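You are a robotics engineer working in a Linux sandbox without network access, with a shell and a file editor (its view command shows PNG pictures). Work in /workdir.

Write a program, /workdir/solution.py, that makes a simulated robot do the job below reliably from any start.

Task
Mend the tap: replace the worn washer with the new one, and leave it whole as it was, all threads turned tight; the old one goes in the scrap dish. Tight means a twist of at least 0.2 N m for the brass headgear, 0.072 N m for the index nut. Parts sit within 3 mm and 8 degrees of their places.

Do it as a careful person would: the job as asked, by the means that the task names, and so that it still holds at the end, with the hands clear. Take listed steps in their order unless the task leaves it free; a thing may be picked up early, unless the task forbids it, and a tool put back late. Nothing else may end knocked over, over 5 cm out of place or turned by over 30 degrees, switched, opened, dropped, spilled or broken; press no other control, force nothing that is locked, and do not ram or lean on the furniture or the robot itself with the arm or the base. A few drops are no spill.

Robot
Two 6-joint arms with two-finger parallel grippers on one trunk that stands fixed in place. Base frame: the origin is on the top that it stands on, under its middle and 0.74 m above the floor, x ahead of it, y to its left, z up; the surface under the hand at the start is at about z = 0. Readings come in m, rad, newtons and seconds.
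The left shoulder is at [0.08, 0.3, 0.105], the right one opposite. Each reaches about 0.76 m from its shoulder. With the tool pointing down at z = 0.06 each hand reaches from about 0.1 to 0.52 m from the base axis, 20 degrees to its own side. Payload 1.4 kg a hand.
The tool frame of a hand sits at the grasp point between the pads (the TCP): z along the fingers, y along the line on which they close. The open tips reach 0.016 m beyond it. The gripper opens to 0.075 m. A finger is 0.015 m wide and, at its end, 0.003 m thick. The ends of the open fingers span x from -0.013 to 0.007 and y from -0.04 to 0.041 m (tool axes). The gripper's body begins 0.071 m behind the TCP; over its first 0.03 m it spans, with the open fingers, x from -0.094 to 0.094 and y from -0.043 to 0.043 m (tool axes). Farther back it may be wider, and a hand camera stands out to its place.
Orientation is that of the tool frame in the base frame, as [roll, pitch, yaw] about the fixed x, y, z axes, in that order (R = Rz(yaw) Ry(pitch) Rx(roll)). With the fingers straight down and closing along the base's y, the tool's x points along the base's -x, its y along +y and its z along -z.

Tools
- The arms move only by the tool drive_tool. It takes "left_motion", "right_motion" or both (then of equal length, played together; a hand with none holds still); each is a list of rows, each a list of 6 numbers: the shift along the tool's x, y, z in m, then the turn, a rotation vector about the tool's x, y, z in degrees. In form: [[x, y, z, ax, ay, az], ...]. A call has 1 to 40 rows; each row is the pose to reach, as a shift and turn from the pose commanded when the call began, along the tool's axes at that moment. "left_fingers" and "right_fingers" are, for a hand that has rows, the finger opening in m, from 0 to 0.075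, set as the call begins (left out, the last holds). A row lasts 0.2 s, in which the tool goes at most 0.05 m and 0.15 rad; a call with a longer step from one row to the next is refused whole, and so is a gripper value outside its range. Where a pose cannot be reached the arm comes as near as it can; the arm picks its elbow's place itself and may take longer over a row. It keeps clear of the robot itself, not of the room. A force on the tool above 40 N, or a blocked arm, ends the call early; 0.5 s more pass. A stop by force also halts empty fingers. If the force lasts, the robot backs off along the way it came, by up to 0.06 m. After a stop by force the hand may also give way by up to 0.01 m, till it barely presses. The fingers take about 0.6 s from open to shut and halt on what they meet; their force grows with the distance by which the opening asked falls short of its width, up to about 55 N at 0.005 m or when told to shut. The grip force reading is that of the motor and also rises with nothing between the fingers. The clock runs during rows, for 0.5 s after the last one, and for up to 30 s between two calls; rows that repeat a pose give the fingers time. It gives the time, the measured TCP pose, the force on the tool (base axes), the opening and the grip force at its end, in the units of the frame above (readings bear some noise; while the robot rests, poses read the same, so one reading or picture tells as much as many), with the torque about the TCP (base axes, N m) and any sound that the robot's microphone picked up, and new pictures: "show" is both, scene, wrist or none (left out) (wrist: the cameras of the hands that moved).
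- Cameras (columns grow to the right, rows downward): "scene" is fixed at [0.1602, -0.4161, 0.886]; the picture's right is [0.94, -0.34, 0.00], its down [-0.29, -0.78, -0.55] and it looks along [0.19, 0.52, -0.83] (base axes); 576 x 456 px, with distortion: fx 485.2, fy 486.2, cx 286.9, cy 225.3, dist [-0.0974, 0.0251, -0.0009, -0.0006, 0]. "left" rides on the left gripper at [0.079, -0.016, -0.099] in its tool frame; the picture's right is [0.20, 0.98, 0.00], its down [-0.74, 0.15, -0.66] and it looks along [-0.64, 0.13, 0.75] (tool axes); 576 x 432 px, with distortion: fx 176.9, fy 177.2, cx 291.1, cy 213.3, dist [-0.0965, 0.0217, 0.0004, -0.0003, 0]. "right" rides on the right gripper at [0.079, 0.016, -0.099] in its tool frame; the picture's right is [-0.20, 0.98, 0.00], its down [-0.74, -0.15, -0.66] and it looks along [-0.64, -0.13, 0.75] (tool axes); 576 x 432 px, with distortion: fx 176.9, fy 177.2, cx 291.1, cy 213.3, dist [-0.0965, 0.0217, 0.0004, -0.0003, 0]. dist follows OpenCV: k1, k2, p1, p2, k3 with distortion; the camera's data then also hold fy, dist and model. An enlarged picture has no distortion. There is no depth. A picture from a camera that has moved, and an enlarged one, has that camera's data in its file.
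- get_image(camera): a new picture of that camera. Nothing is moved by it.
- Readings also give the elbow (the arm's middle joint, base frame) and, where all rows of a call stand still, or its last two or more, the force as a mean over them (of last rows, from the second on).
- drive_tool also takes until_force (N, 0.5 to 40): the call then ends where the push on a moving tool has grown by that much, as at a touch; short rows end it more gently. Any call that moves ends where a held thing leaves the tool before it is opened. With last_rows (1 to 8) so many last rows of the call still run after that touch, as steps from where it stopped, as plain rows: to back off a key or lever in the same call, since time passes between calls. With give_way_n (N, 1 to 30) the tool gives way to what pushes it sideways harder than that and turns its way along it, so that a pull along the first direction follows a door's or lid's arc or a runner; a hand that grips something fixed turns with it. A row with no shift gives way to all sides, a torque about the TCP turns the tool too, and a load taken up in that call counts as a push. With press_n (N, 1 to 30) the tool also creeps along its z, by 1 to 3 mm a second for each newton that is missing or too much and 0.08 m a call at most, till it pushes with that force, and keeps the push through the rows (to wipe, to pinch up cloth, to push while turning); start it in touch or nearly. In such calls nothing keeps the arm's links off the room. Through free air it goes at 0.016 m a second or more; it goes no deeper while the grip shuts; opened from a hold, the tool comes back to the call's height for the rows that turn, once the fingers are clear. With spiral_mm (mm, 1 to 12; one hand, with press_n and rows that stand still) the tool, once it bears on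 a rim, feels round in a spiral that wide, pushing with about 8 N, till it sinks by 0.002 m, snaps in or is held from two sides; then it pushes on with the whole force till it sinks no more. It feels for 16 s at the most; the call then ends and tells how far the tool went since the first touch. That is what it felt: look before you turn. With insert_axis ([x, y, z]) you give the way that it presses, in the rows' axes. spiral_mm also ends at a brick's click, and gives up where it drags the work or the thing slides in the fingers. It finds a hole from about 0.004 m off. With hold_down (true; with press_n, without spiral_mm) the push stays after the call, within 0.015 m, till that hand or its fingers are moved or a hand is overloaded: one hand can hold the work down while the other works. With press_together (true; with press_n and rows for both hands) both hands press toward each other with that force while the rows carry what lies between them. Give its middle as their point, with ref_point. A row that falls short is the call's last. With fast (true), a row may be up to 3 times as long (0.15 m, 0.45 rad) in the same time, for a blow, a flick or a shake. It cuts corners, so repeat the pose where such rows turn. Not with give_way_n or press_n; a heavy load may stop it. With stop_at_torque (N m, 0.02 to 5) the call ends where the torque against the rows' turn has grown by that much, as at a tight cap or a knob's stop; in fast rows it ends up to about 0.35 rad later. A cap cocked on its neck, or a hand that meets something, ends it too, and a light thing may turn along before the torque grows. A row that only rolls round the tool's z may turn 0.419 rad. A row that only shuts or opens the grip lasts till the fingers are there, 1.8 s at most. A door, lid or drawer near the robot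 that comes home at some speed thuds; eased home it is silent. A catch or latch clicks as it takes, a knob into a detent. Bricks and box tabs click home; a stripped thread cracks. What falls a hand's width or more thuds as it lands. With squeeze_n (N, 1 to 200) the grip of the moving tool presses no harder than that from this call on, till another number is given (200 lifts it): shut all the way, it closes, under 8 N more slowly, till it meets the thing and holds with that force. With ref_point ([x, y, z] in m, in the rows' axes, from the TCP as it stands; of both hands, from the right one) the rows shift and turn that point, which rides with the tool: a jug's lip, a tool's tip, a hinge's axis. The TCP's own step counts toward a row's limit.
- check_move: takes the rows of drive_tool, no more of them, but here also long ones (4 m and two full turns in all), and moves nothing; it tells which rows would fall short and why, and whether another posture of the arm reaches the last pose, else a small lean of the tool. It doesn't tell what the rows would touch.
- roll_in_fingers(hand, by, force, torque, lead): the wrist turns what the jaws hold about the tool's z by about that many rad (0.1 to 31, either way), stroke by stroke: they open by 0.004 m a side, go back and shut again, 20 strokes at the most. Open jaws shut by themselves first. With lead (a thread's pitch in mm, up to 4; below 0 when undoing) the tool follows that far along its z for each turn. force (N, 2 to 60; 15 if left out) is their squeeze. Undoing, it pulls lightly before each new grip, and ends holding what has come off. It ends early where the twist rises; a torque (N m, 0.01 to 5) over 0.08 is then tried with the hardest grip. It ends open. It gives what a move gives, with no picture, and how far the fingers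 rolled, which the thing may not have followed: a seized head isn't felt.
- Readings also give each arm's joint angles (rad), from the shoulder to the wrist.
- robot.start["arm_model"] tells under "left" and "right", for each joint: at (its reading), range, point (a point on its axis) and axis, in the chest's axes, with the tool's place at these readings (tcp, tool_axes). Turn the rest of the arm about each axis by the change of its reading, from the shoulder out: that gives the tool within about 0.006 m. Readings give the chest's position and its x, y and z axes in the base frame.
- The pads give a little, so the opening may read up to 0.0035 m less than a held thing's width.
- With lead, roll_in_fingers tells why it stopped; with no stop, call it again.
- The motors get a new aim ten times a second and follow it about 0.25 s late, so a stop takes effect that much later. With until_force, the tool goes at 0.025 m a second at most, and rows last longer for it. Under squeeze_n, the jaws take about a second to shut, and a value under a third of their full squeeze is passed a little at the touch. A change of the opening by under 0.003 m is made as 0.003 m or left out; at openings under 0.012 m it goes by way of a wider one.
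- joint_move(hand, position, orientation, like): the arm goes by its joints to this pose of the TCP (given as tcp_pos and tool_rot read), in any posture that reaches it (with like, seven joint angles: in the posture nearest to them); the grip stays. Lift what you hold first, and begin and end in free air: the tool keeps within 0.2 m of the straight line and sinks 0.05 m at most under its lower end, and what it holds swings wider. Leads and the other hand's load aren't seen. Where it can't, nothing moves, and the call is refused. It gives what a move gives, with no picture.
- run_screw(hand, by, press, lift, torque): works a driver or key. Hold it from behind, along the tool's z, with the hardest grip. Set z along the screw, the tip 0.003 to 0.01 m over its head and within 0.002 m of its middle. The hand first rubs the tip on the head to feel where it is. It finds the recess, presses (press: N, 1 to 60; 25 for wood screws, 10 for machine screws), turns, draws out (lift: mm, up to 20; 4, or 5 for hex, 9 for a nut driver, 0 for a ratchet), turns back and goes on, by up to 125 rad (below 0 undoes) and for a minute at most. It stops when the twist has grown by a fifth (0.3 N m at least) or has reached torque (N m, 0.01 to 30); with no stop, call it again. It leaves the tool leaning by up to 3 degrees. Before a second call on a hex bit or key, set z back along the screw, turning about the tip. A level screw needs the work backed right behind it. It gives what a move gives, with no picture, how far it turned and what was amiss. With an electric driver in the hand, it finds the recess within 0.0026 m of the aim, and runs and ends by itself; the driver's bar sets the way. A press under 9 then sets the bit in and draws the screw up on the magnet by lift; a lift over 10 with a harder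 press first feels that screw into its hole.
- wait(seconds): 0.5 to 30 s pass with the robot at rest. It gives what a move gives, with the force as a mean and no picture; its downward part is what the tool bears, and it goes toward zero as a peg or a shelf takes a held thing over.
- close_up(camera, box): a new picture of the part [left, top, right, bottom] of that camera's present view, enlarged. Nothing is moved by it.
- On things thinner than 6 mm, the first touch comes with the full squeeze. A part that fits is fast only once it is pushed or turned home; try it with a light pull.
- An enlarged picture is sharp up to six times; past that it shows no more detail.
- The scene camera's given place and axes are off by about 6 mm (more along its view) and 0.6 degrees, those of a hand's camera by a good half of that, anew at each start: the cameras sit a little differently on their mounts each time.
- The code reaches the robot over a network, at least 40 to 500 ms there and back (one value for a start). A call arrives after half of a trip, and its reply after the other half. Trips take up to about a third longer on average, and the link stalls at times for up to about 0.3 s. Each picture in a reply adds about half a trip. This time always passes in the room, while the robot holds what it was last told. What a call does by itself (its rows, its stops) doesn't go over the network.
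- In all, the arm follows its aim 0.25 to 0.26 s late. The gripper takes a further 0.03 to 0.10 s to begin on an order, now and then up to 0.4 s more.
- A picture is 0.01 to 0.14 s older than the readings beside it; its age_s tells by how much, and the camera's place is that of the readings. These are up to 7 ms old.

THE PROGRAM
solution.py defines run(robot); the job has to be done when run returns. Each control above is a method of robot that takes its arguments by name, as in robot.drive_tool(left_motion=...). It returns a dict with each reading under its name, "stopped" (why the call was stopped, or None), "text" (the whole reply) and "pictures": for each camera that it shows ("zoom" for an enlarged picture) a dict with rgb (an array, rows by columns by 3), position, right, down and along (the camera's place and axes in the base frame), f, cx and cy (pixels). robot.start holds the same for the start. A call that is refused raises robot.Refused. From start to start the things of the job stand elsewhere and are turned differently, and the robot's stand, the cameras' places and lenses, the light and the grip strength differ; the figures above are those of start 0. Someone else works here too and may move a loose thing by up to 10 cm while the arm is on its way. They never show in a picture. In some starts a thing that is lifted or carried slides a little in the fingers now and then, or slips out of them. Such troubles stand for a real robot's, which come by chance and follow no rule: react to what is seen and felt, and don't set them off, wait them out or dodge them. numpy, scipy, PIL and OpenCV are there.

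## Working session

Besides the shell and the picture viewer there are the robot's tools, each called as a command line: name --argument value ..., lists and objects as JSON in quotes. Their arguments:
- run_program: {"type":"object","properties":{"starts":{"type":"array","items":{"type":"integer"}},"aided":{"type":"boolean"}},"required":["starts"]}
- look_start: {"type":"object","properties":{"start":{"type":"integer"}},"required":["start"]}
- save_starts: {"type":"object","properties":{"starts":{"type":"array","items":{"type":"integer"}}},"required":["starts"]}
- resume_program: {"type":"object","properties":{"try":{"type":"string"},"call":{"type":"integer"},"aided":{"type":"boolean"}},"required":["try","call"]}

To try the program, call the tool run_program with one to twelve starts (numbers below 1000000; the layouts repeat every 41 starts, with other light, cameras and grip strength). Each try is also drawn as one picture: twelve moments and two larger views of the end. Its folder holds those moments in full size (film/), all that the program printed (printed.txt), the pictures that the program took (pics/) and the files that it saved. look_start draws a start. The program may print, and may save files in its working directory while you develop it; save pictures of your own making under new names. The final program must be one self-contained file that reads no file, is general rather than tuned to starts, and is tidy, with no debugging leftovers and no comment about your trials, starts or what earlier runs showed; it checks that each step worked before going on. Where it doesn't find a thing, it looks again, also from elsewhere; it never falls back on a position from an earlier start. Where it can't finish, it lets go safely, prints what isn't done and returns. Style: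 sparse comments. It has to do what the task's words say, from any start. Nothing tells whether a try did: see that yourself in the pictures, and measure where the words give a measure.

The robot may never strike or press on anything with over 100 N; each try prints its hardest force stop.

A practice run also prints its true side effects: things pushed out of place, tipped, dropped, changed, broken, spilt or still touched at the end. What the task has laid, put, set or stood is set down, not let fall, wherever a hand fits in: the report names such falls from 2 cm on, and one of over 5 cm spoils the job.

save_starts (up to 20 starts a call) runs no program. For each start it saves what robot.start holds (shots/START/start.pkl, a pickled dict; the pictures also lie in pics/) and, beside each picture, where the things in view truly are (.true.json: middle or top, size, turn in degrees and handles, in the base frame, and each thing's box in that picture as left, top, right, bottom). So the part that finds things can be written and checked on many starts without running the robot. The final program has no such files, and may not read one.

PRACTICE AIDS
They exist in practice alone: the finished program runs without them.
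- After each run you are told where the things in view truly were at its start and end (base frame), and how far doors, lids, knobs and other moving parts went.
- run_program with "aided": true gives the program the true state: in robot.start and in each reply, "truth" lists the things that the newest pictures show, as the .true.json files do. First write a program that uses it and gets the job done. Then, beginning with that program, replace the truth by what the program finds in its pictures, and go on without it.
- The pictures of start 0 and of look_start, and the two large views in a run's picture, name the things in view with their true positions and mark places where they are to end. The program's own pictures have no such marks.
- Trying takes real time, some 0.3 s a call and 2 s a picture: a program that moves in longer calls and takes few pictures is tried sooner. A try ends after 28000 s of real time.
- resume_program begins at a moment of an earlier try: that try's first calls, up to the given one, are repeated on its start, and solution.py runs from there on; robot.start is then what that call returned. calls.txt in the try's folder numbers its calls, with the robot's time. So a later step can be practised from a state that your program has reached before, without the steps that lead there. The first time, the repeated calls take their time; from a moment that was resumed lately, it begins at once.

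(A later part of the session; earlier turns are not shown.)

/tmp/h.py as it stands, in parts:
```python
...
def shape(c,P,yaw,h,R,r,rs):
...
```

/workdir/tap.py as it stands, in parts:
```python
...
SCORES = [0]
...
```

run_program --starts '[431,432,433,434,435,436,437,438,439,440,441,452]'

```text
start 431: the program ran to its end; ended at 590 s after 270 calls; force stops 0; side effects: none; picture: runs/063_start431/film.png
truly, at the start (base frame, m): new washer middle [0.299, 0.02, 0.029], turned 32.0 degrees; brass headgear middle [0.375, 0.2, 0.1], turned -90.0 degrees; chrome shroud middle [0.375, 0.2, 0.086], turned -90.0 degrees; cross handle middle [0.375, 0.2, 0.121], turned -90.0 degrees; marker ring middle [0.375, 0.2, 0.129], turned -90.0 degrees; index nut middle [0.375, 0.2, 0.139], turned -90.0 degrees; tap scrap top [0.375, 0.375, 0.013], turned -90.0 degrees; red shorts middle [0.412, -0.195, 0.033], its own corners (two of the hem, then the upper outer ends) [[0.363, -0.184, 0.001], [0.369, -0.302, 0.001], [0.478, -0.314, 0.004], [0.504, -0.166, 0.003]], the middle of its top edge [0.433, -0.271, 0.001], 18% lying open; spare tap body middle [0.358, 0.2, 0.039], turned -90.0 degrees; scrap dish middle [0.375, 0.375, 0.02], turned -90.0 degrees; tap mending board middle [0.345, 0.2, 0.005], turned -90.0 degrees; tap leaflet middle [0.645, 0.179, 0.133], turned -88.0 degrees; teal t-shirt middle [0.419, 0.625, 0.035], its own corners (two of the hem, then the upper outer ends) [[0.338, 0.63, 0.002], [0.414, 0.648, 0.001], [0.435, 0.527, 0.001], [0.358, 0.698, 0.003]], the middle of its top edge [0.511, 0.572, 0.002], 17% lying open; tea towel middle [0.722, -0.161, 0.191], its own corners [[0.856, -0.15, 0.088], [0.611, -0.15, 0.066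], [0.593, -0.172, 0.082], [0.833, -0.166, 0.065]], 10% lying open
truly, at the end (base frame, m): brass headgear middle [0.375, 0.2, 0.1], turned -66.0 degrees; chrome shroud middle [0.375, 0.201, 0.086], turned -67.0 degrees; cross handle middle [0.375, 0.2, 0.121], turned -91.0 degrees; marker ring middle [0.375, 0.2, 0.129], turned -91.0 degrees; index nut middle [0.375, 0.2, 0.139], turned -129.0 degrees; worn washer middle [0.374, 0.374, 0.033], turned -59.0 degrees; tap scrap top [0.375, 0.375, 0.013], turned -90.0 degrees; spare tap body middle [0.358, 0.2, 0.039], turned -90.0 degrees; tap mending board middle [0.345, 0.2, 0.005], turned -90.0 degrees; scrap dish middle [0.375, 0.375, 0.02], turned -90.0 degrees; red shorts middle [0.412, -0.195, 0.033], its own corners (two of the hem, then the upper outer ends) [[0.363, -0.184, 0.001], [0.369, -0.302, 0.001], [0.478, -0.314, 0.004], [0.504, -0.166, 0.003]], the middle of its top edge [0.433, -0.271, 0.001], 18% lying open; tap leaflet middle [0.645, 0.179, 0.133], turned -88.0 degrees

start 432: the program ran to its end; ended at 695 s after 300 calls; force stops 0; side effects: none; picture: runs/063_start432/film.png
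truly, at the start (base frame, m): new washer middle [0.415, 0.017, 0.029], turned -9.0 degrees; chrome shroud middle [0.325, 0.1, 0.086], turned -90.0 degrees; cross handle middle [0.325, 0.1, 0.121], turned -90.0 degrees; marker ring middle [0.325, 0.1, 0.129], turned -90.0 degrees; index nut middle [0.325, 0.1, 0.139], turned -90.0 degrees; tap scrap top [0.325, 0.275, 0.013], turned -90.0 degrees; red shorts middle [0.362, -0.295, 0.033], its own corners (two of the hem, then the upper outer ends) [[0.313, -0.284, 0.001], [0.319, -0.402, 0.001], [0.428, -0.414, 0.004], [0.454, -0.266, 0.003]], the middle of its top edge [0.383, -0.371, 0.001], 18% lying open; scrap dish middle [0.325, 0.275, 0.02], turned -90.0 degrees; spare tap body middle [0.308, 0.1, 0.039], turned -90.0 degrees; tap mending board middle [0.295, 0.1, 0.005], turned -90.0 degrees; teal t-shirt middle [0.369, 0.525, 0.035], its own corners (two of the hem, then the upper outer ends) [[0.288, 0.53, 0.002], [0.364, 0.548, 0.001], [0.385, 0.427, 0.001], [0.308, 0.598, 0.003]], the middle of its top edge [0.461, 0.472, 0.002], 17% lying open; tea towel middle [0.673, -0.26, 0.191], its own corners [[0.807, -0.25, 0.087], [0.561, -0.249, 0.066], [0.543, -0.272, 0.082], [0.785, -0.266, 0.065]], 10% lying open; tap leaflet middle [0.603, 0.06, 0.133], turned -94.0 degrees; tea towel middle [0.735, -0.259, -0.104], its own corners [[0.88, -0.248, -0.206], [0.611, -0.244, -0.229], [0.592, -0.265, -0.205], [0.865, -0.267, -0.225]], 10% lying open
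truly, at the end (base frame, m): brass headgear middle [0.325, 0.1, 0.1], turned -64.0 degrees; chrome shroud middle [0.325, 0.1, 0.086], turned -65.0 degrees; cross handle middle [0.325, 0.1, 0.121], turned -89.0 degrees; marker ring middle [0.325, 0.1, 0.129], turned -89.0 degrees; index nut middle [0.325, 0.1, 0.139], turned -103.0 degrees; worn washer middle [0.33, 0.274, 0.033], turned -59.0 degrees; tap scrap top [0.325, 0.275, 0.013], turned -90.0 degrees; spare tap body middle [0.308, 0.1, 0.039], turned -90.0 degrees; tap mending board middle [0.295, 0.1, 0.005], turned -90.0 degrees; red shorts middle [0.362, -0.295, 0.033], its own corners (two of the hem, then the upper outer ends) [[0.313, -0.284, 0.001], [0.319, -0.402, 0.001], [0.428, -0.414, 0.004], [0.454, -0.266, 0.003]], the middle of its top edge [0.383, -0.371, 0.001], 18% lying open; scrap dish middle [0.325, 0.275, 0.02], turned -90.0 degrees; tap leaflet middle [0.603, 0.06, 0.133], turned -94.0 degrees; tea towel middle [0.673, -0.26, 0.191], its own corners [[0.807, -0.25, 0.087], [0.561, -0.249, 0.066], [0.543, -0.272, 0.082], [0.785, -0.266, 0.065]], 10% lying open

start 433: the program ran to its end; ended at 705 s after 304 calls; force stops 0; side effects: none; picture: runs/063_start433/film.png
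truly, at the start (base frame, m): new washer middle [0.299, -0.129, 0.029], turned -52.0 degrees; brass headgear middle [0.375, 0.1, 0.1], turned -90.0 degrees; chrome shroud middle [0.375, 0.1, 0.086], turned -90.0 degrees; cross handle middle [0.375, 0.1, 0.121], turned -90.0 degrees; marker ring middle [0.375, 0.1, 0.129], turned -90.0 degrees; index nut middle [0.375, 0.1, 0.139], turned -90.0 degrees; tap scrap top [0.375, 0.275, 0.013], turned -90.0 degrees; red shorts middle [0.411, -0.294, 0.033], its own corners (two of the hem, then the upper outer ends) [[0.363, -0.284, 0.001], [0.369, -0.402, 0.001], [0.478, -0.414, 0.005], [0.504, -0.266, 0.003]], the middle of its top edge [0.433, -0.371, 0.001], 18% lying open; scrap dish middle [0.375, 0.275, 0.02], turned -90.0 degrees; spare tap body middle [0.358, 0.1, 0.039], turned -90.0 degrees; tap mending board middle [0.345, 0.1, 0.005], turned -90.0 degrees; teal t-shirt middle [0.419, 0.525, 0.035], its own corners (two of the hem, then the upper outer ends) [[0.338, 0.53, 0.002], [0.414, 0.548, 0.001], [0.435, 0.427, 0.001], [0.358, 0.598, 0.003]], the middle of its top edge [0.511, 0.472, 0.002], 17% lying open; tap leaflet middle [0.671, 0.154, 0.133], turned -84.0 degrees; tea towel middle [0.725, -0.258, 0.191], its own corners [[0.86, -0.25, 0.087], [0.612, -0.247, 0.067], [0.593, -0.272, 0.08], [0.839, -0.264, 0.064]], 10% lying open
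truly, at the end (base frame, m): brass headgear middle [0.375, 0.1, 0.1], turned -64.0 degrees; chrome shroud middle [0.375, 0.101, 0.086], turned -64.0 degrees; cross handle middle [0.375, 0.1, 0.121], turned -89.0 degrees; marker ring middle [0.375, 0.1, 0.129], turned -89.0 degrees; index nut middle [0.375, 0.1, 0.139], turned -101.0 degrees; worn washer middle [0.373, 0.274, 0.033], turned -63.0 degrees; tap scrap top [0.375, 0.275, 0.013], turned -90.0 degrees; spare tap body middle [0.358, 0.1, 0.039], turned -90.0 degrees; tap mending board middle [0.345, 0.1, 0.005], turned -90.0 degrees; red shorts middle [0.411, -0.295, 0.033], its own corners (two of the hem, then the upper outer ends) [[0.363, -0.284, 0.001], [0.369, -0.402, 0.001], [0.478, -0.414, 0.004], [0.504, -0.266, 0.003]], the middle of its top edge [0.433, -0.371, 0.001], 18% lying open; scrap dish middle [0.375, 0.275, 0.02], turned -90.0 degrees; tap leaflet middle [0.671, 0.154, 0.133], turned -84.0 degrees; tea towel middle [0.725, -0.258, 0.191], its own corners [[0.86, -0.25, 0.087], [0.612, -0.247, 0.067], [0.593, -0.272, 0.08], [0.839, -0.264, 0.064]], 10% lying open

start 434: the program ran to its end; ended at 644 s after 285 calls; force stops 0; side effects: none; picture: runs/063_start434/film.png
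truly, at the start (base frame, m): new washer middle [0.405, -0.132, 0.029], turned 13.0 degrees; chrome shroud middle [0.375, 0.1, 0.086], turned -90.0 degrees; cross handle middle [0.375, 0.1, 0.121], turned -90.0 degrees; marker ring middle [0.375, 0.1, 0.129], turned -90.0 degrees; index nut middle [0.375, 0.1, 0.139], turned -90.0 degrees; tap scrap top [0.375, 0.275, 0.013], turned -90.0 degrees; red shorts middle [0.411, -0.294, 0.033], its own corners (two of the hem, then the upper outer ends) [[0.363, -0.284, 0.001], [0.369, -0.402, 0.001], [0.478, -0.414, 0.005], [0.504, -0.266, 0.003]], the middle of its top edge [0.433, -0.371, 0.001], 18% lying open; scrap dish middle [0.375, 0.275, 0.02], turned -90.0 degrees; spare tap body middle [0.358, 0.1, 0.039], turned -90.0 degrees; tap mending board middle [0.345, 0.1, 0.005], turned -90.0 degrees; teal t-shirt middle [0.419, 0.525, 0.035], its own corners (two of the hem, then the upper outer ends) [[0.338, 0.53, 0.002], [0.414, 0.548, 0.001], [0.435, 0.427, 0.001], [0.358, 0.598, 0.003]], the middle of its top edge [0.511, 0.472, 0.002], 17% lying open; tea towel middle [0.722, -0.261, 0.191], its own corners [[0.856, -0.25, 0.088], [0.611, -0.25, 0.066], [0.593, -0.272, 0.082], [0.833, -0.266, 0.065]], 10% lying open; tap leaflet middle [0.668, 0.068, 0.133], turned -92.0 degrees; tea towel middle [0.784, -0.259, -0.104], its own corners [[0.927, -0.249, -0.205], [0.661, -0.246, -0.229], [0.642, -0.265, -0.205], [0.913, -0.268, -0.225]], 10% lying open
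truly, at the end (base frame, m): brass headgear middle [0.375, 0.1, 0.1], turned -66.0 degrees; chrome shroud middle [0.375, 0.1, 0.086], turned -66.0 degrees; cross handle middle [0.375, 0.1, 0.121], turned -92.0 degrees; marker ring middle [0.375, 0.1, 0.129], turned -92.0 degrees; index nut middle [0.375, 0.1, 0.139], turned -109.0 degrees; worn washer middle [0.374, 0.275, 0.033], turned -61.0 degrees; tap scrap top [0.375, 0.275, 0.013], turned -90.0 degrees; spare tap body middle [0.358, 0.1, 0.039], turned -90.0 degrees; tap mending board middle [0.345, 0.1, 0.005], turned -90.0 degrees; scrap dish middle [0.375, 0.275, 0.02], turned -90.0 degrees; red shorts middle [0.411, -0.294, 0.033], its own corners (two of the hem, then the upper outer ends) [[0.363, -0.284, 0.001], [0.369, -0.402, 0.001], [0.478, -0.414, 0.004], [0.504, -0.266, 0.003]], the middle of its top edge [0.433, -0.371, 0.001], 18% lying open; tap leaflet middle [0.668, 0.068, 0.133], turned -92.0 degrees; tea towel middle [0.722, -0.261, 0.191], its own corners [[0.856, -0.25, 0.088], [0.611, -0.25, 0.066], [0.593, -0.272, 0.082], [0.833, -0.266, 0.065]], 10% lying open

start 435: the program ran to its end; ended at 658 s after 294 calls; force stops 0; side effects: none; picture: runs/063_start435/film.png
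truly, at the start (base frame, m): new washer middle [0.32, -0.121, 0.029], turned 57.0 degrees; brass headgear middle [0.375, 0.1, 0.1], turned -90.0 degrees; chrome shroud middle [0.375, 0.1, 0.086], turned -90.0 degrees; cross handle middle [0.375, 0.1, 0.121], turned -90.0 degrees; index nut middle [0.375, 0.1, 0.139], turned -90.0 degrees; tap scrap top [0.375, 0.275, 0.013], turned -90.0 degrees; red shorts middle [0.411, -0.294, 0.033], its own corners (two of the hem, then the upper outer ends) [[0.363, -0.284, 0.001], [0.369, -0.402, 0.001], [0.478, -0.414, 0.005], [0.504, -0.266, 0.003]], the middle of its top edge [0.433, -0.371, 0.001], 18% lying open; scrap dish middle [0.375, 0.275, 0.02], turned -90.0 degrees; spare tap body middle [0.358, 0.1, 0.039], turned -90.0 degrees; tap mending board middle [0.345, 0.1, 0.005], turned -90.0 degrees; teal t-shirt middle [0.419, 0.525, 0.035], its own corners (two of the hem, then the upper outer ends) [[0.338, 0.53, 0.002], [0.414, 0.548, 0.001], [0.435, 0.427, 0.001], [0.358, 0.598, 0.003]], the middle of its top edge [0.511, 0.472, 0.002], 17% lying open; tea towel middle [0.722, -0.261, 0.191], its own corners [[0.856, -0.25, 0.088], [0.611, -0.25, 0.066], [0.593, -0.272, 0.082], [0.833, -0.266, 0.065]], 10% lying open; tap leaflet middle [0.661, 0.062, 0.133], turned -83.0 degrees; tea towel middle [0.784, -0.259, -0.104], its own corners [[0.927, -0.249, -0.205], [0.661, -0.246, -0.229], [0.642, -0.265, -0.205], [0.913, -0.268, -0.225]], 10% lying open
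truly, at the end (base frame, m): brass headgear middle [0.375, 0.1, 0.1], turned -66.0 degrees; chrome shroud middle [0.376, 0.1, 0.086], turned -66.0 degrees; cross handle middle [0.375, 0.1, 0.121], turned -91.0 degrees; marker ring middle [0.375, 0.1, 0.129], turned -91.0 degrees; index nut middle [0.375, 0.1, 0.139], turned -111.0 degrees; worn washer middle [0.374, 0.275, 0.033], turned -61.0 degrees; tap scrap top [0.375, 0.275, 0.013], turned -90.0 degrees; spare tap body middle [0.358, 0.1, 0.039], turned -90.0 degrees; tap mending board middle [0.345, 0.1, 0.005], turned -90.0 degrees; scrap dish middle [0.375, 0.275, 0.02], turned -90.0 degrees; red shorts middle [0.411, -0.294, 0.033], its own corners (two of the hem, then the upper outer ends) [[0.363, -0.284, 0.001], [0.369, -0.402, 0.001], [0.478, -0.414, 0.004], [0.504, -0.266, 0.003]], the middle of its top edge [0.433, -0.371, 0.001], 18% lying open; tap leaflet middle [0.661, 0.062, 0.133], turned -83.0 degrees; tea towel middle [0.722, -0.261, 0.191], its own corners [[0.856, -0.25, 0.088], [0.611, -0.25, 0.066], [0.593, -0.272, 0.082], [0.833, -0.266, 0.065]], 10% lying open

start 436: the program ran to its end; ended at 609 s after 319 calls; force stops 0; side effects: none; picture: runs/063_start436/film.png
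truly, at the start (base frame, m): new washer middle [0.418, -0.135, 0.029], turned 81.0 degrees; brass headgear middle [0.375, 0.1, 0.1], turned -90.0 degrees; chrome shroud middle [0.375, 0.1, 0.086], turned -90.0 degrees; cross handle middle [0.375, 0.1, 0.121], turned -90.0 degrees; marker ring middle [0.375, 0.1, 0.129], turned -90.0 degrees; index nut middle [0.375, 0.1, 0.139], turned -90.0 degrees; tap scrap top [0.375, 0.275, 0.013], turned -90.0 degrees; red shorts middle [0.411, -0.294, 0.033], its own corners (two of the hem, then the upper outer ends) [[0.363, -0.284, 0.001], [0.369, -0.402, 0.001], [0.478, -0.414, 0.005], [0.504, -0.266, 0.003]], the middle of its top edge [0.433, -0.371, 0.001], 18% lying open; scrap dish middle [0.375, 0.275, 0.02], turned -90.0 degrees; spare tap body middle [0.358, 0.1, 0.039], turned -90.0 degrees; tap mending board middle [0.345, 0.1, 0.005], turned -90.0 degrees; teal t-shirt middle [0.419, 0.525, 0.035], its own corners (two of the hem, then the upper outer ends) [[0.338, 0.53, 0.002], [0.414, 0.548, 0.001], [0.435, 0.427, 0.001], [0.358, 0.598, 0.003]], the middle of its top edge [0.511, 0.472, 0.002], 17% lying open; tap leaflet middle [0.649, 0.159, 0.133], turned -90.0 degrees; tea towel middle [0.723, -0.259, 0.191], its own corners [[0.858, -0.25, 0.087], [0.611, -0.248, 0.066], [0.592, -0.273, 0.082], [0.836, -0.265, 0.065]], 10% lying open
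truly, at the end (base frame, m): brass headgear middle [0.375, 0.1, 0.1], turned -65.0 degrees; chrome shroud middle [0.375, 0.1, 0.086], turned -65.0 degrees; cross handle middle [0.375, 0.1, 0.121], turned -90.0 degrees; marker ring middle [0.375, 0.1, 0.129], turned -90.0 degrees; index nut middle [0.375, 0.1, 0.139], turned -115.0 degrees; worn washer middle [0.375, 0.277, 0.033], turned -61.0 degrees; tap scrap top [0.375, 0.275, 0.013], turned -90.0 degrees; spare tap body middle [0.358, 0.1, 0.039], turned -90.0 degrees; tap mending board middle [0.345, 0.1, 0.005], turned -90.0 degrees; scrap dish middle [0.375, 0.275, 0.02], turned -90.0 degrees; red shorts middle [0.411, -0.295, 0.033], its own corners (two of the hem, then the upper outer ends) [[0.363, -0.284, 0.001], [0.369, -0.402, 0.001], [0.478, -0.414, 0.004], [0.504, -0.266, 0.003]], the middle of its top edge [0.433, -0.371, 0.001], 18% lying open; tap leaflet middle [0.649, 0.159, 0.133], turned -90.0 degrees; tea towel middle [0.723, -0.259, 0.191], its own corners [[0.858, -0.25, 0.087], [0.611, -0.248, 0.066], [0.592, -0.273, 0.082], [0.836, -0.265, 0.065]], 10% lying open

start 437: the program ran to its end; ended at 672 s after 284 calls; force stops 0; side effects: none; picture: runs/063_start437/film.png
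truly, at the start (base frame, m): new washer middle [0.337, 0.038, 0.029], turned 15.0 degrees; chrome shroud middle [0.325, 0.15, 0.086], turned -90.0 degrees; cross handle middle [0.325, 0.15, 0.121], turned -90.0 degrees; marker ring middle [0.325, 0.15, 0.129], turned -90.0 degrees; index nut middle [0.325, 0.15, 0.139], turned -90.0 degrees; tap scrap top [0.325, 0.325, 0.013], turned -90.0 degrees; red shorts middle [0.362, -0.245, 0.033], its own corners (two of the hem, then the upper outer ends) [[0.313, -0.234, 0.001], [0.319, -0.352, 0.001], [0.428, -0.364, 0.004], [0.454, -0.216, 0.003]], the middle of its top edge [0.383, -0.321, 0.001], 18% lying open; scrap dish middle [0.325, 0.325, 0.02], turned -90.0 degrees; spare tap body middle [0.308, 0.15, 0.039], turned -90.0 degrees; tap mending board middle [0.295, 0.15, 0.005], turned -90.0 degrees; tap leaflet middle [0.606, 0.219, 0.133], turned -91.0 degrees; tea towel middle [0.672, -0.211, 0.191], its own corners [[0.806, -0.2, 0.088], [0.561, -0.2, 0.066], [0.543, -0.222, 0.082], [0.783, -0.216, 0.065]], 10% lying open; teal t-shirt middle [0.369, 0.575, 0.035], its own corners (two of the hem, then the upper outer ends) [[0.288, 0.58, 0.002], [0.364, 0.598, 0.001], [0.385, 0.477, 0.001], [0.308, 0.648, 0.003]], the middle of its top edge [0.461, 0.522, 0.002], 17% lying open; tea towel middle [0.734, -0.209, -0.104], its own corners [[0.877, -0.199, -0.205], [0.611, -0.196, -0.229], [0.592, -0.215, -0.205], [0.863, -0.218, -0.225]], 10% lying open
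truly, at the end (base frame, m): brass headgear middle [0.325, 0.15, 0.1], turned -66.0 degrees; chrome shroud middle [0.326, 0.15, 0.086], turned -66.0 degrees; cross handle middle [0.325, 0.15, 0.121], turned -90.0 degrees; marker ring middle [0.325, 0.15, 0.129], turned -90.0 degrees; index nut middle [0.325, 0.15, 0.139], turned -127.0 degrees; worn washer middle [0.325, 0.326, 0.033], turned -56.0 degrees; tap scrap top [0.325, 0.325, 0.013], turned -90.0 degrees; spare tap body middle [0.308, 0.15, 0.039], turned -90.0 degrees; tap mending board middle [0.295, 0.15, 0.005], turned -90.0 degrees; red shorts middle [0.362, -0.245, 0.033], its own corners (two of the hem, then the upper outer ends) [[0.313, -0.234, 0.001], [0.319, -0.352, 0.001], [0.428, -0.364, 0.004], [0.454, -0.216, 0.003]], the middle of its top edge [0.383, -0.321, 0.001], 18% lying open; scrap dish middle [0.325, 0.325, 0.02], turned -90.0 degrees; tap leaflet middle [0.606, 0.219, 0.133], turned -91.0 degrees; tea towel middle [0.672, -0.211, 0.191], its own corners [[0.806, -0.2, 0.088], [0.561, -0.2, 0.066], [0.543, -0.222, 0.082], [0.783, -0.216, 0.065]], 10% lying open

start 438: the program ran to its end; ended at 613 s after 310 calls; force stops 0; side effects: none; picture: runs/063_start438/film.png
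truly, at the start (base frame, m): new washer middle [0.371, 0.0, 0.029], turned 144.0 degrees; brass headgear middle [0.325, 0.2, 0.1], turned -90.0 degrees; chrome shroud middle [0.325, 0.2, 0.086], turned -90.0 degrees; cross handle middle [0.325, 0.2, 0.121], turned -90.0 degrees; marker ring middle [0.325, 0.2, 0.129], turned -90.0 degrees; index nut middle [0.325, 0.2, 0.139], turned -90.0 degrees; tap scrap top [0.325, 0.375, 0.013], turned -90.0 degrees; red shorts middle [0.362, -0.195, 0.033], its own corners (two of the hem, then the upper outer ends) [[0.313, -0.184, 0.001], [0.319, -0.302, 0.001], [0.428, -0.314, 0.004], [0.454, -0.166, 0.003]], the middle of its top edge [0.383, -0.271, 0.001], 18% lying open; scrap dish middle [0.325, 0.375, 0.02], turned -90.0 degrees; spare tap body middle [0.308, 0.2, 0.039], turned -90.0 degrees; tap mending board middle [0.295, 0.2, 0.005], turned -90.0 degrees; tap leaflet middle [0.602, 0.135, 0.133], turned -86.0 degrees; tea towel middle [0.672, -0.161, 0.191], its own corners [[0.806, -0.15, 0.088], [0.561, -0.15, 0.066], [0.543, -0.172, 0.082], [0.783, -0.166, 0.065]], 10% lying open; teal t-shirt middle [0.369, 0.625, 0.035], its own corners (two of the hem, then the upper outer ends) [[0.288, 0.63, 0.002], [0.364, 0.648, 0.001], [0.385, 0.527, 0.001], [0.308, 0.698, 0.003]], the middle of its top edge [0.461, 0.572, 0.002], 17% lying open; tea towel middle [0.734, -0.159, -0.104], its own corners [[0.877, -0.149, -0.205], [0.611, -0.146, -0.229], [0.592, -0.165, -0.205], [0.863, -0.168, -0.225]], 10% lying open
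truly, at the end (base frame, m): brass headgear middle [0.325, 0.2, 0.1], turned -65.0 degrees; chrome shroud middle [0.325, 0.2, 0.086], turned -65.0 degrees; cross handle middle [0.325, 0.2, 0.121], turned -91.0 degrees; marker ring middle [0.325, 0.2, 0.129], turned -91.0 degrees; index nut middle [0.325, 0.2, 0.139], turned -106.0 degrees; worn washer middle [0.322, 0.374, 0.033], turned -57.0 degrees; tap scrap top [0.325, 0.375, 0.013], turned -90.0 degrees; spare tap body middle [0.308, 0.2, 0.039], turned -90.0 degrees; tap mending board middle [0.295, 0.2, 0.005], turned -90.0 degrees; scrap dish middle [0.325, 0.375, 0.02], turned -90.0 degrees; red shorts middle [0.362, -0.195, 0.033], its own corners (two of the hem, then the upper outer ends) [[0.313, -0.184, 0.001], [0.319, -0.302, 0.001], [0.428, -0.314, 0.004], [0.454, -0.166, 0.003]], the middle of its top edge [0.383, -0.271, 0.001], 18% lying open; tap leaflet middle [0.602, 0.135, 0.133], turned -86.0 degrees; tea towel middle [0.672, -0.161, 0.191], its own corners [[0.806, -0.15, 0.088], [0.561, -0.15, 0.066], [0.543, -0.172, 0.082], [0.783, -0.166, 0.065]], 10% lying open

start 439: the program ran to its end; ended at 687 s after 333 calls; force stops 0; side effects: none; picture: runs/063_start439/film.png
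truly, at the start (base frame, m): new washer middle [0.434, -0.115, 0.029], turned -151.0 degrees; brass headgear middle [0.375, 0.1, 0.1], turned -90.0 degrees; chrome shroud middle [0.375, 0.1, 0.086], turned -90.0 degrees; cross handle middle [0.375, 0.1, 0.121], turned -90.0 degrees; marker ring middle [0.375, 0.1, 0.129], turned -90.0 degrees; index nut middle [0.375, 0.1, 0.139], turned -90.0 degrees; tap scrap top [0.375, 0.275, 0.013], turned -90.0 degrees; red shorts middle [0.412, -0.294, 0.033], its own corners (two of the hem, then the upper outer ends) [[0.363, -0.284, 0.001], [0.369, -0.402, 0.001], [0.478, -0.414, 0.004], [0.504, -0.266, 0.003]], the middle of its top edge [0.433, -0.371, 0.001], 18% lying open; scrap dish middle [0.375, 0.275, 0.02], turned -90.0 degrees; spare tap body middle [0.358, 0.1, 0.039], turned -90.0 degrees; tap mending board middle [0.345, 0.1, 0.005], turned -90.0 degrees; teal t-shirt middle [0.419, 0.525, 0.035], its own corners (two of the hem, then the upper outer ends) [[0.338, 0.53, 0.002], [0.414, 0.548, 0.001], [0.435, 0.427, 0.001], [0.358, 0.598, 0.003]], the middle of its top edge [0.511, 0.472, 0.002], 17% lying open; tea towel middle [0.722, -0.261, 0.191], its own corners [[0.856, -0.25, 0.088], [0.611, -0.25, 0.066], [0.593, -0.272, 0.082], [0.833, -0.266, 0.065]], 10% lying open; tap leaflet middle [0.665, 0.048, 0.133], turned -87.0 degrees
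truly, at the end (base frame, m): brass headgear middle [0.375, 0.1, 0.1], turned -66.0 degrees; chrome shroud middle [0.375, 0.099, 0.086], turned -66.0 degrees; cross handle middle [0.375, 0.1, 0.121], turned -90.0 degrees; marker ring middle [0.375, 0.1, 0.129], turned -90.0 degrees; index nut middle [0.375, 0.1, 0.139], turned -118.0 degrees; worn washer middle [0.375, 0.274, 0.033], turned -63.0 degrees; tap scrap top [0.375, 0.275, 0.013], turned -90.0 degrees; spare tap body middle [0.358, 0.1, 0.039], turned -90.0 degrees; tap mending board middle [0.345, 0.1, 0.005], turned -90.0 degrees; scrap dish middle [0.375, 0.275, 0.02], turned -90.0 degrees; red shorts middle [0.412, -0.295, 0.033], its own corners (two of the hem, then the upper outer ends) [[0.363, -0.284, 0.001], [0.369, -0.402, 0.001], [0.478, -0.414, 0.004], [0.504, -0.266, 0.003]], the middle of its top edge [0.433, -0.371, 0.001], 18% lying open; tap leaflet middle [0.665, 0.048, 0.133], turned -87.0 degrees; tea towel middle [0.722, -0.261, 0.191], its own corners [[0.856, -0.25, 0.088], [0.611, -0.25, 0.066], [0.593, -0.272, 0.082], [0.833, -0.266, 0.065]], 10% lying open

start 440: the program ran to its end; ended at 597 s after 305 calls; force stops 0; side effects: none; picture: runs/063_start440/film.png
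truly, at the start (base frame, m): new washer middle [0.296, -0.125, 0.029], turned 144.0 degrees; brass headgear middle [0.375, 0.1, 0.1], turned -90.0 degrees; chrome shroud middle [0.375, 0.1, 0.086], turned -90.0 degrees; cross handle middle [0.375, 0.1, 0.121], turned -90.0 degrees; index nut middle [0.375, 0.1, 0.139], turned -90.0 degrees; tap scrap top [0.375, 0.275, 0.013], turned -90.0 degrees; red shorts middle [0.411, -0.294, 0.033], its own corners (two of the hem, then the upper outer ends) [[0.363, -0.284, 0.001], [0.369, -0.402, 0.001], [0.478, -0.414, 0.005], [0.504, -0.266, 0.003]], the middle of its top edge [0.433, -0.371, 0.001], 18% lying open; scrap dish middle [0.375, 0.275, 0.02], turned -90.0 degrees; spare tap body middle [0.358, 0.1, 0.039], turned -90.0 degrees; tap mending board middle [0.345, 0.1, 0.005], turned -90.0 degrees; teal t-shirt middle [0.419, 0.525, 0.035], its own corners (two of the hem, then the upper outer ends) [[0.338, 0.53, 0.002], [0.414, 0.548, 0.001], [0.435, 0.427, 0.001], [0.358, 0.598, 0.003]], the middle of its top edge [0.511, 0.472, 0.002], 17% lying open; tea towel middle [0.722, -0.261, 0.191], its own corners [[0.856, -0.25, 0.088], [0.611, -0.25, 0.066], [0.593, -0.272, 0.082], [0.833, -0.266, 0.065]], 10% lying open; tap leaflet middle [0.661, 0.064, 0.133], turned -93.0 degrees; tea towel middle [0.784, -0.259, -0.104], its own corners [[0.927, -0.249, -0.205], [0.661, -0.246, -0.229], [0.642, -0.265, -0.205], [0.913, -0.268, -0.225]], 10% lying open
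truly, at the end (base frame, m): brass headgear middle [0.375, 0.1, 0.1], turned -65.0 degrees; chrome shroud middle [0.375, 0.1, 0.086], turned -65.0 degrees; cross handle middle [0.375, 0.1, 0.121], turned -89.0 degrees; marker ring middle [0.375, 0.1, 0.129], turned -89.0 degrees; index nut middle [0.375, 0.1, 0.139], turned -116.0 degrees; worn washer middle [0.374, 0.274, 0.033], turned -62.0 degrees; tap scrap top [0.375, 0.275, 0.013], turned -90.0 degrees; spare tap body middle [0.358, 0.1, 0.039], turned -90.0 degrees; tap mending board middle [0.345, 0.1, 0.005], turned -90.0 degrees; scrap dish middle [0.375, 0.275, 0.02], turned -90.0 degrees; red shorts middle [0.411, -0.295, 0.033], its own corners (two of the hem, then the upper outer ends) [[0.363, -0.284, 0.001], [0.369, -0.402, 0.001], [0.478, -0.414, 0.005], [0.504, -0.266, 0.003]], the middle of its top edge [0.433, -0.371, 0.001], 18% lying open; tap leaflet middle [0.661, 0.064, 0.133], turned -93.0 degrees; tea towel middle [0.722, -0.261, 0.191], its own corners [[0.856, -0.25, 0.088], [0.611, -0.25, 0.066], [0.593, -0.272, 0.082], [0.833, -0.266, 0.065]], 10% lying open

start 441: the program ran to its end; ended at 572 s after 287 calls; force stops 0; side effects: none; picture: runs/063_start441/film.png
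truly, at the start (base frame, m): new washer middle [0.394, 0.002, 0.029], turned -155.0 degrees; brass headgear middle [0.375, 0.2, 0.1], turned -90.0 degrees; chrome shroud middle [0.375, 0.2, 0.086], turned -90.0 degrees; cross handle middle [0.375, 0.2, 0.121], turned -90.0 degrees; marker ring middle [0.375, 0.2, 0.129], turned -90.0 degrees; index nut middle [0.375, 0.2, 0.139], turned -90.0 degrees; tap scrap top [0.375, 0.375, 0.013], turned -90.0 degrees; red shorts middle [0.412, -0.195, 0.033], its own corners (two of the hem, then the upper outer ends) [[0.363, -0.184, 0.001], [0.369, -0.302, 0.001], [0.478, -0.314, 0.004], [0.504, -0.166, 0.003]], the middle of its top edge [0.433, -0.271, 0.001], 18% lying open; scrap dish middle [0.375, 0.375, 0.02], turned -90.0 degrees; spare tap body middle [0.358, 0.2, 0.039], turned -90.0 degrees; tap mending board middle [0.345, 0.2, 0.005], turned -90.0 degrees; tap leaflet middle [0.675, 0.261, 0.133], turned -93.0 degrees; teal t-shirt middle [0.419, 0.625, 0.035], its own corners (two of the hem, then the upper outer ends) [[0.338, 0.63, 0.002], [0.414, 0.648, 0.001], [0.435, 0.527, 0.001], [0.358, 0.698, 0.003]], the middle of its top edge [0.511, 0.572, 0.002], 17% lying open; tea towel middle [0.722, -0.161, 0.191], its own corners [[0.856, -0.15, 0.088], [0.611, -0.15, 0.066], [0.593, -0.172, 0.082], [0.833, -0.166, 0.065]], 10% lying open
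truly, at the end (base frame, m): brass headgear middle [0.375, 0.2, 0.1], turned -67.0 degrees; chrome shroud middle [0.375, 0.199, 0.086], turned -67.0 degrees; cross handle middle [0.375, 0.2, 0.121], turned -90.0 degrees; marker ring middle [0.375, 0.2, 0.129], turned -90.0 degrees; index nut middle [0.375, 0.2, 0.139], turned -123.0 degrees; worn washer middle [0.373, 0.375, 0.033], turned -59.0 degrees; tap scrap top [0.375, 0.375, 0.013], turned -90.0 degrees; spare tap body middle [0.358, 0.2, 0.039], turned -90.0 degrees; tap mending board middle [0.345, 0.2, 0.005], turned -90.0 degrees; scrap dish middle [0.375, 0.375, 0.02], turned -90.0 degrees; red shorts middle [0.412, -0.195, 0.033], its own corners (two of the hem, then the upper outer ends) [[0.363, -0.184, 0.001], [0.369, -0.302, 0.001], [0.478, -0.314, 0.004], [0.504, -0.166, 0.003]], the middle of its top edge [0.433, -0.271, 0.001], 18% lying open; tap leaflet middle [0.675, 0.261, 0.133], turned -93.0 degrees

start 452: the program ran to its end; ended at 624 s after 329 calls; force stops 0; side effects: none; picture: runs/063_start452/film.png
truly, at the start (base frame, m): new washer middle [0.463, 0.051, 0.029], turned 140.0 degrees; brass headgear middle [0.375, 0.2, 0.1], turned -90.0 degrees; chrome shroud middle [0.375, 0.2, 0.086], turned -90.0 degrees; cross handle middle [0.375, 0.2, 0.121], turned -90.0 degrees; marker ring middle [0.375, 0.2, 0.129], turned -90.0 degrees; index nut middle [0.375, 0.2, 0.139], turned -90.0 degrees; tap scrap top [0.375, 0.375, 0.013], turned -90.0 degrees; red shorts middle [0.412, -0.195, 0.033], its own corners (two of the hem, then the upper outer ends) [[0.363, -0.184, 0.001], [0.369, -0.302, 0.001], [0.478, -0.314, 0.004], [0.504, -0.166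, 0.003]], the middle of its top edge [0.433, -0.271, 0.001], 18% lying open; scrap dish middle [0.375, 0.375, 0.02], turned -90.0 degrees; spare tap body middle [0.358, 0.2, 0.039], turned -90.0 degrees; tap mending board middle [0.345, 0.2, 0.005], turned -90.0 degrees; tap leaflet middle [0.656, 0.23, 0.133], turned -89.0 degrees; teal t-shirt middle [0.419, 0.625, 0.035], its own corners (two of the hem, then the upper outer ends) [[0.338, 0.63, 0.002], [0.414, 0.648, 0.001], [0.435, 0.527, 0.001], [0.358, 0.698, 0.003]], the middle of its top edge [0.511, 0.572, 0.002], 17% lying open; tea towel middle [0.722, -0.161, 0.191], its own corners [[0.856, -0.15, 0.088], [0.611, -0.15, 0.066], [0.593, -0.172, 0.082], [0.833, -0.166, 0.065]], 10% lying open
truly, at the end (base frame, m): brass headgear middle [0.375, 0.2, 0.1], turned -66.0 degrees; chrome shroud middle [0.374, 0.2, 0.086], turned -55.0 degrees; cross handle middle [0.375, 0.2, 0.121], turned -88.0 degrees; marker ring middle [0.375, 0.2, 0.129], turned -88.0 degrees; index nut middle [0.375, 0.2, 0.139], turned -116.0 degrees; worn washer middle [0.374, 0.372, 0.033], turned -61.0 degrees; tap scrap top [0.375, 0.375, 0.013], turned -90.0 degrees; spare tap body middle [0.358, 0.2, 0.039], turned -90.0 degrees; tap mending board middle [0.345, 0.2, 0.005], turned -90.0 degrees; scrap dish middle [0.375, 0.375, 0.02], turned -90.0 degrees; red shorts middle [0.412, -0.195, 0.033], its own corners (two of the hem, then the upper outer ends) [[0.363, -0.184, 0.001], [0.369, -0.302, 0.001], [0.478, -0.314, 0.004], [0.504, -0.166, 0.003]], the middle of its top edge [0.433, -0.271, 0.001], 18% lying open; tap leaflet middle [0.656, 0.23, 0.133], turned -89.0 degrees
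```

```bash
cd /workdir && for d in runs/063*; do echo -n "${d##*_} $(wc -c < $d/printed.txt) "; awk '{printf "%s", ($4=="drive_tool")?".":($4=="get_image")?"G":($4=="close_up")?"z":($4=="check_move")?"c":"J"}' $d/calls.txt | sed 's/\.\.*/./g'; echo; done; cmp solution.py solution_v12.py && echo final=v12; grep -n "#" solution.py; grep -c "truth\|open(\|SCORES\|self.scores" solution.py; grep -n "print(" solution.py; python - <<'EOF'
import cv2
a=cv2.imread('/workdir/runs/063_start452/film.png'); print(a.shape)
s=1300/a.shape[1]; cv2.imwrite('/workdir/views/out.png',cv2.resize(a,None,fx=s,fy=s,interpolation=cv2.INTER_AREA))
EOF
```

```text
start431 0 J.J.G.z.z.G.G.G.z.z.G.z.G.z.G.G.G.Gz.Gz.G.Gz.G.G.Gz.G.z.z.Gzz.G.Gz.Gz.G.z.z.zz.G.zz.z.z.z.z.G.Gz.
start432 0 J.J.G.z.z.G.G.G.z.z.G.z.G.z.G.G.G.Gz.Gz.Gz.G.Gz.G.G.Gz.G.z.z.Gzz.G.Gz.Gz.G.z.z.zz.G.zz.z.z.z.z.G.Gz.
start433 0 J.J.GGG.GGG.G.z.z.G.G.G.z.z.G.z.G.z.G.G.G.Gz.Gz.Gz.G.Gz.G.G.Gz.G.z.z.z.Gzz.G.Gz.Gz.G.z.z.zz.G.zz.z.z.z.z.G.Gz.
start434 0 J.J.G.z.z.G.G.G.z.z.G.z.G.z.G.G.G.Gz.Gz.Gzc.G.Gz.G.G.Gz.G.z.z.Gzz.G.Gz.Gz.G.z.z.zz.G.zz.z.z.z.z.G.Gz.
start435 0 J.J.G.z.z.G.G.G.z.z.G.z.G.z.G.G.G.Gz.Gz.Gz.G.Gz.G.G.Gz.G.z.z.z.z.Gzz.G.Gz.Gz.G.z.z.zz.G.zz.z.z.z.z.G.Gz.
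start436 0 J.J.G.z.z.G.G.G.z.z.G.z.G.z.G.G.G.Gz.Gz.Gzc.G.Gz.G.G.Gz.G.z.z.G.z.z.z.Gzz.G.Gz.Gz.G.z.z.zz.G.zz.z.z.z.z.G.Gz.
start437 0 J.J.G.z.z.G.G.G.z.z.G.z.G.z.G.G.G.Gz.Gz.Gz.G.Gz.G.G.Gz.G.z.z.Gzz.G.Gz.Gz.G.z.z.zz.G.zz.z.z.z.z.G.Gz.
start438 0 J.J.G.z.z.G.G.G.z.z.G.z.G.z.G.G.G.Gz.Gz.Gz.G.Gz.G.G.Gz.G.z.z.Gzz.G.Gz.Gz.G.z.z.zz.G.zz.z.z.z.z.G.Gz.
start439 0 J.J.GGG.GGG.G.z.z.G.G.G.z.z.G.z.G.z.G.G.G.Gz.Gz.Gzc.G.Gz.G.G.Gz.G.z.z.z.Gzz.G.Gz.Gz.G.z.z.zz.G.zz.z.z.z.z.G.Gz.
start440 0 J.J.G.z.z.G.G.G.z.z.G.z.G.z.G.G.G.Gz.Gz.Gz.G.Gz.G.G.Gz.G.z.z.z.z.Gzz.G.Gz.Gz.G.z.z.zz.G.zz.z.z.z.z.G.Gz.
start441 0 J.J.G.z.z.G.G.G.z.z.G.z.G.z.G.G.G.Gz.Gz.Gz.G.Gz.G.G.Gz.G.z.z.Gzz.G.Gz.Gz.G.z.z.z.z.zz.G.zz.z.z.z.z.G.Gz.
start452 0 J.J.G.z.z.G.G.G.z.z.G.z.G.z.G.G.G.Gz.Gz.Gz.G.Gz.G.G.Gz.G.z.z.Gzz.G.Gz.Gz.G.z.z.z.zz.G.G.zz.z.z.z.z.G.Gz.
final=v12
15:LEAST_BEND = 0.55  # of the elbow: near full stretch the hand strays from its readings
16:SPARE = 0.06  # of each joint's range, for the lead that overcomes its friction
626:# Lengths run along a part's axis from its foot. mark: the stretch and radius that have its colour;
627:# rests: where it touches the ground when it lies, and how high its axis is there;
628:# leeway: how far it may lean as it is stood on its foot.
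813:    # Moving
897:    # Seeing
1080:    # Taking and leaving
1214:    # The steps
0
1477:        print(f'Stopped, as {trouble}. Not done:', '; '.join(name for name, _ in steps))
1481:        print(f'The hands are not clear, as {trouble}.')
(1000, 1280, 3)
```

View /workdir/views/out.png

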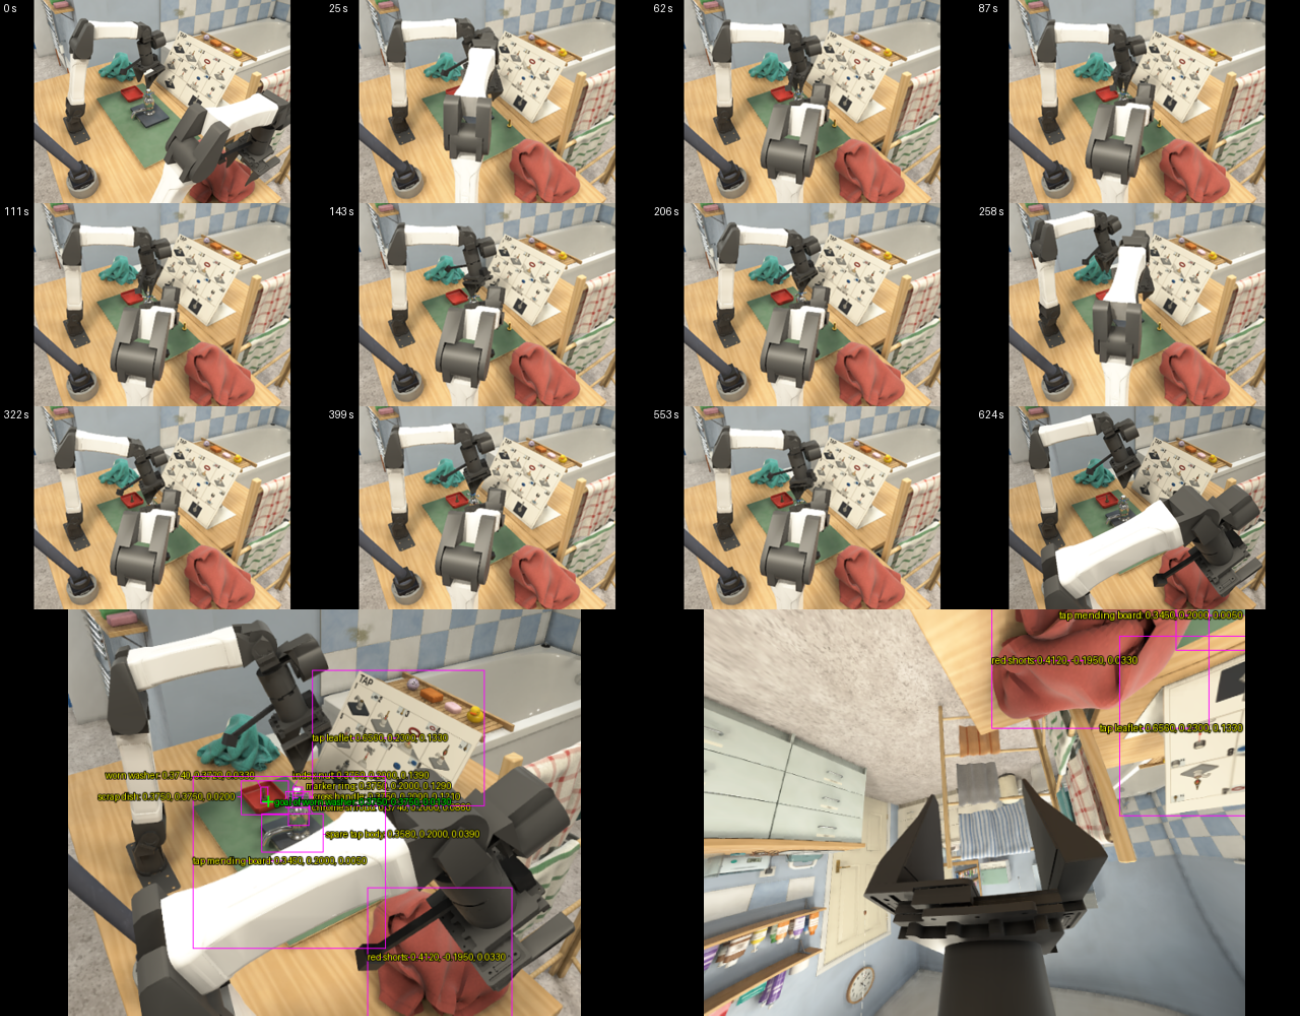

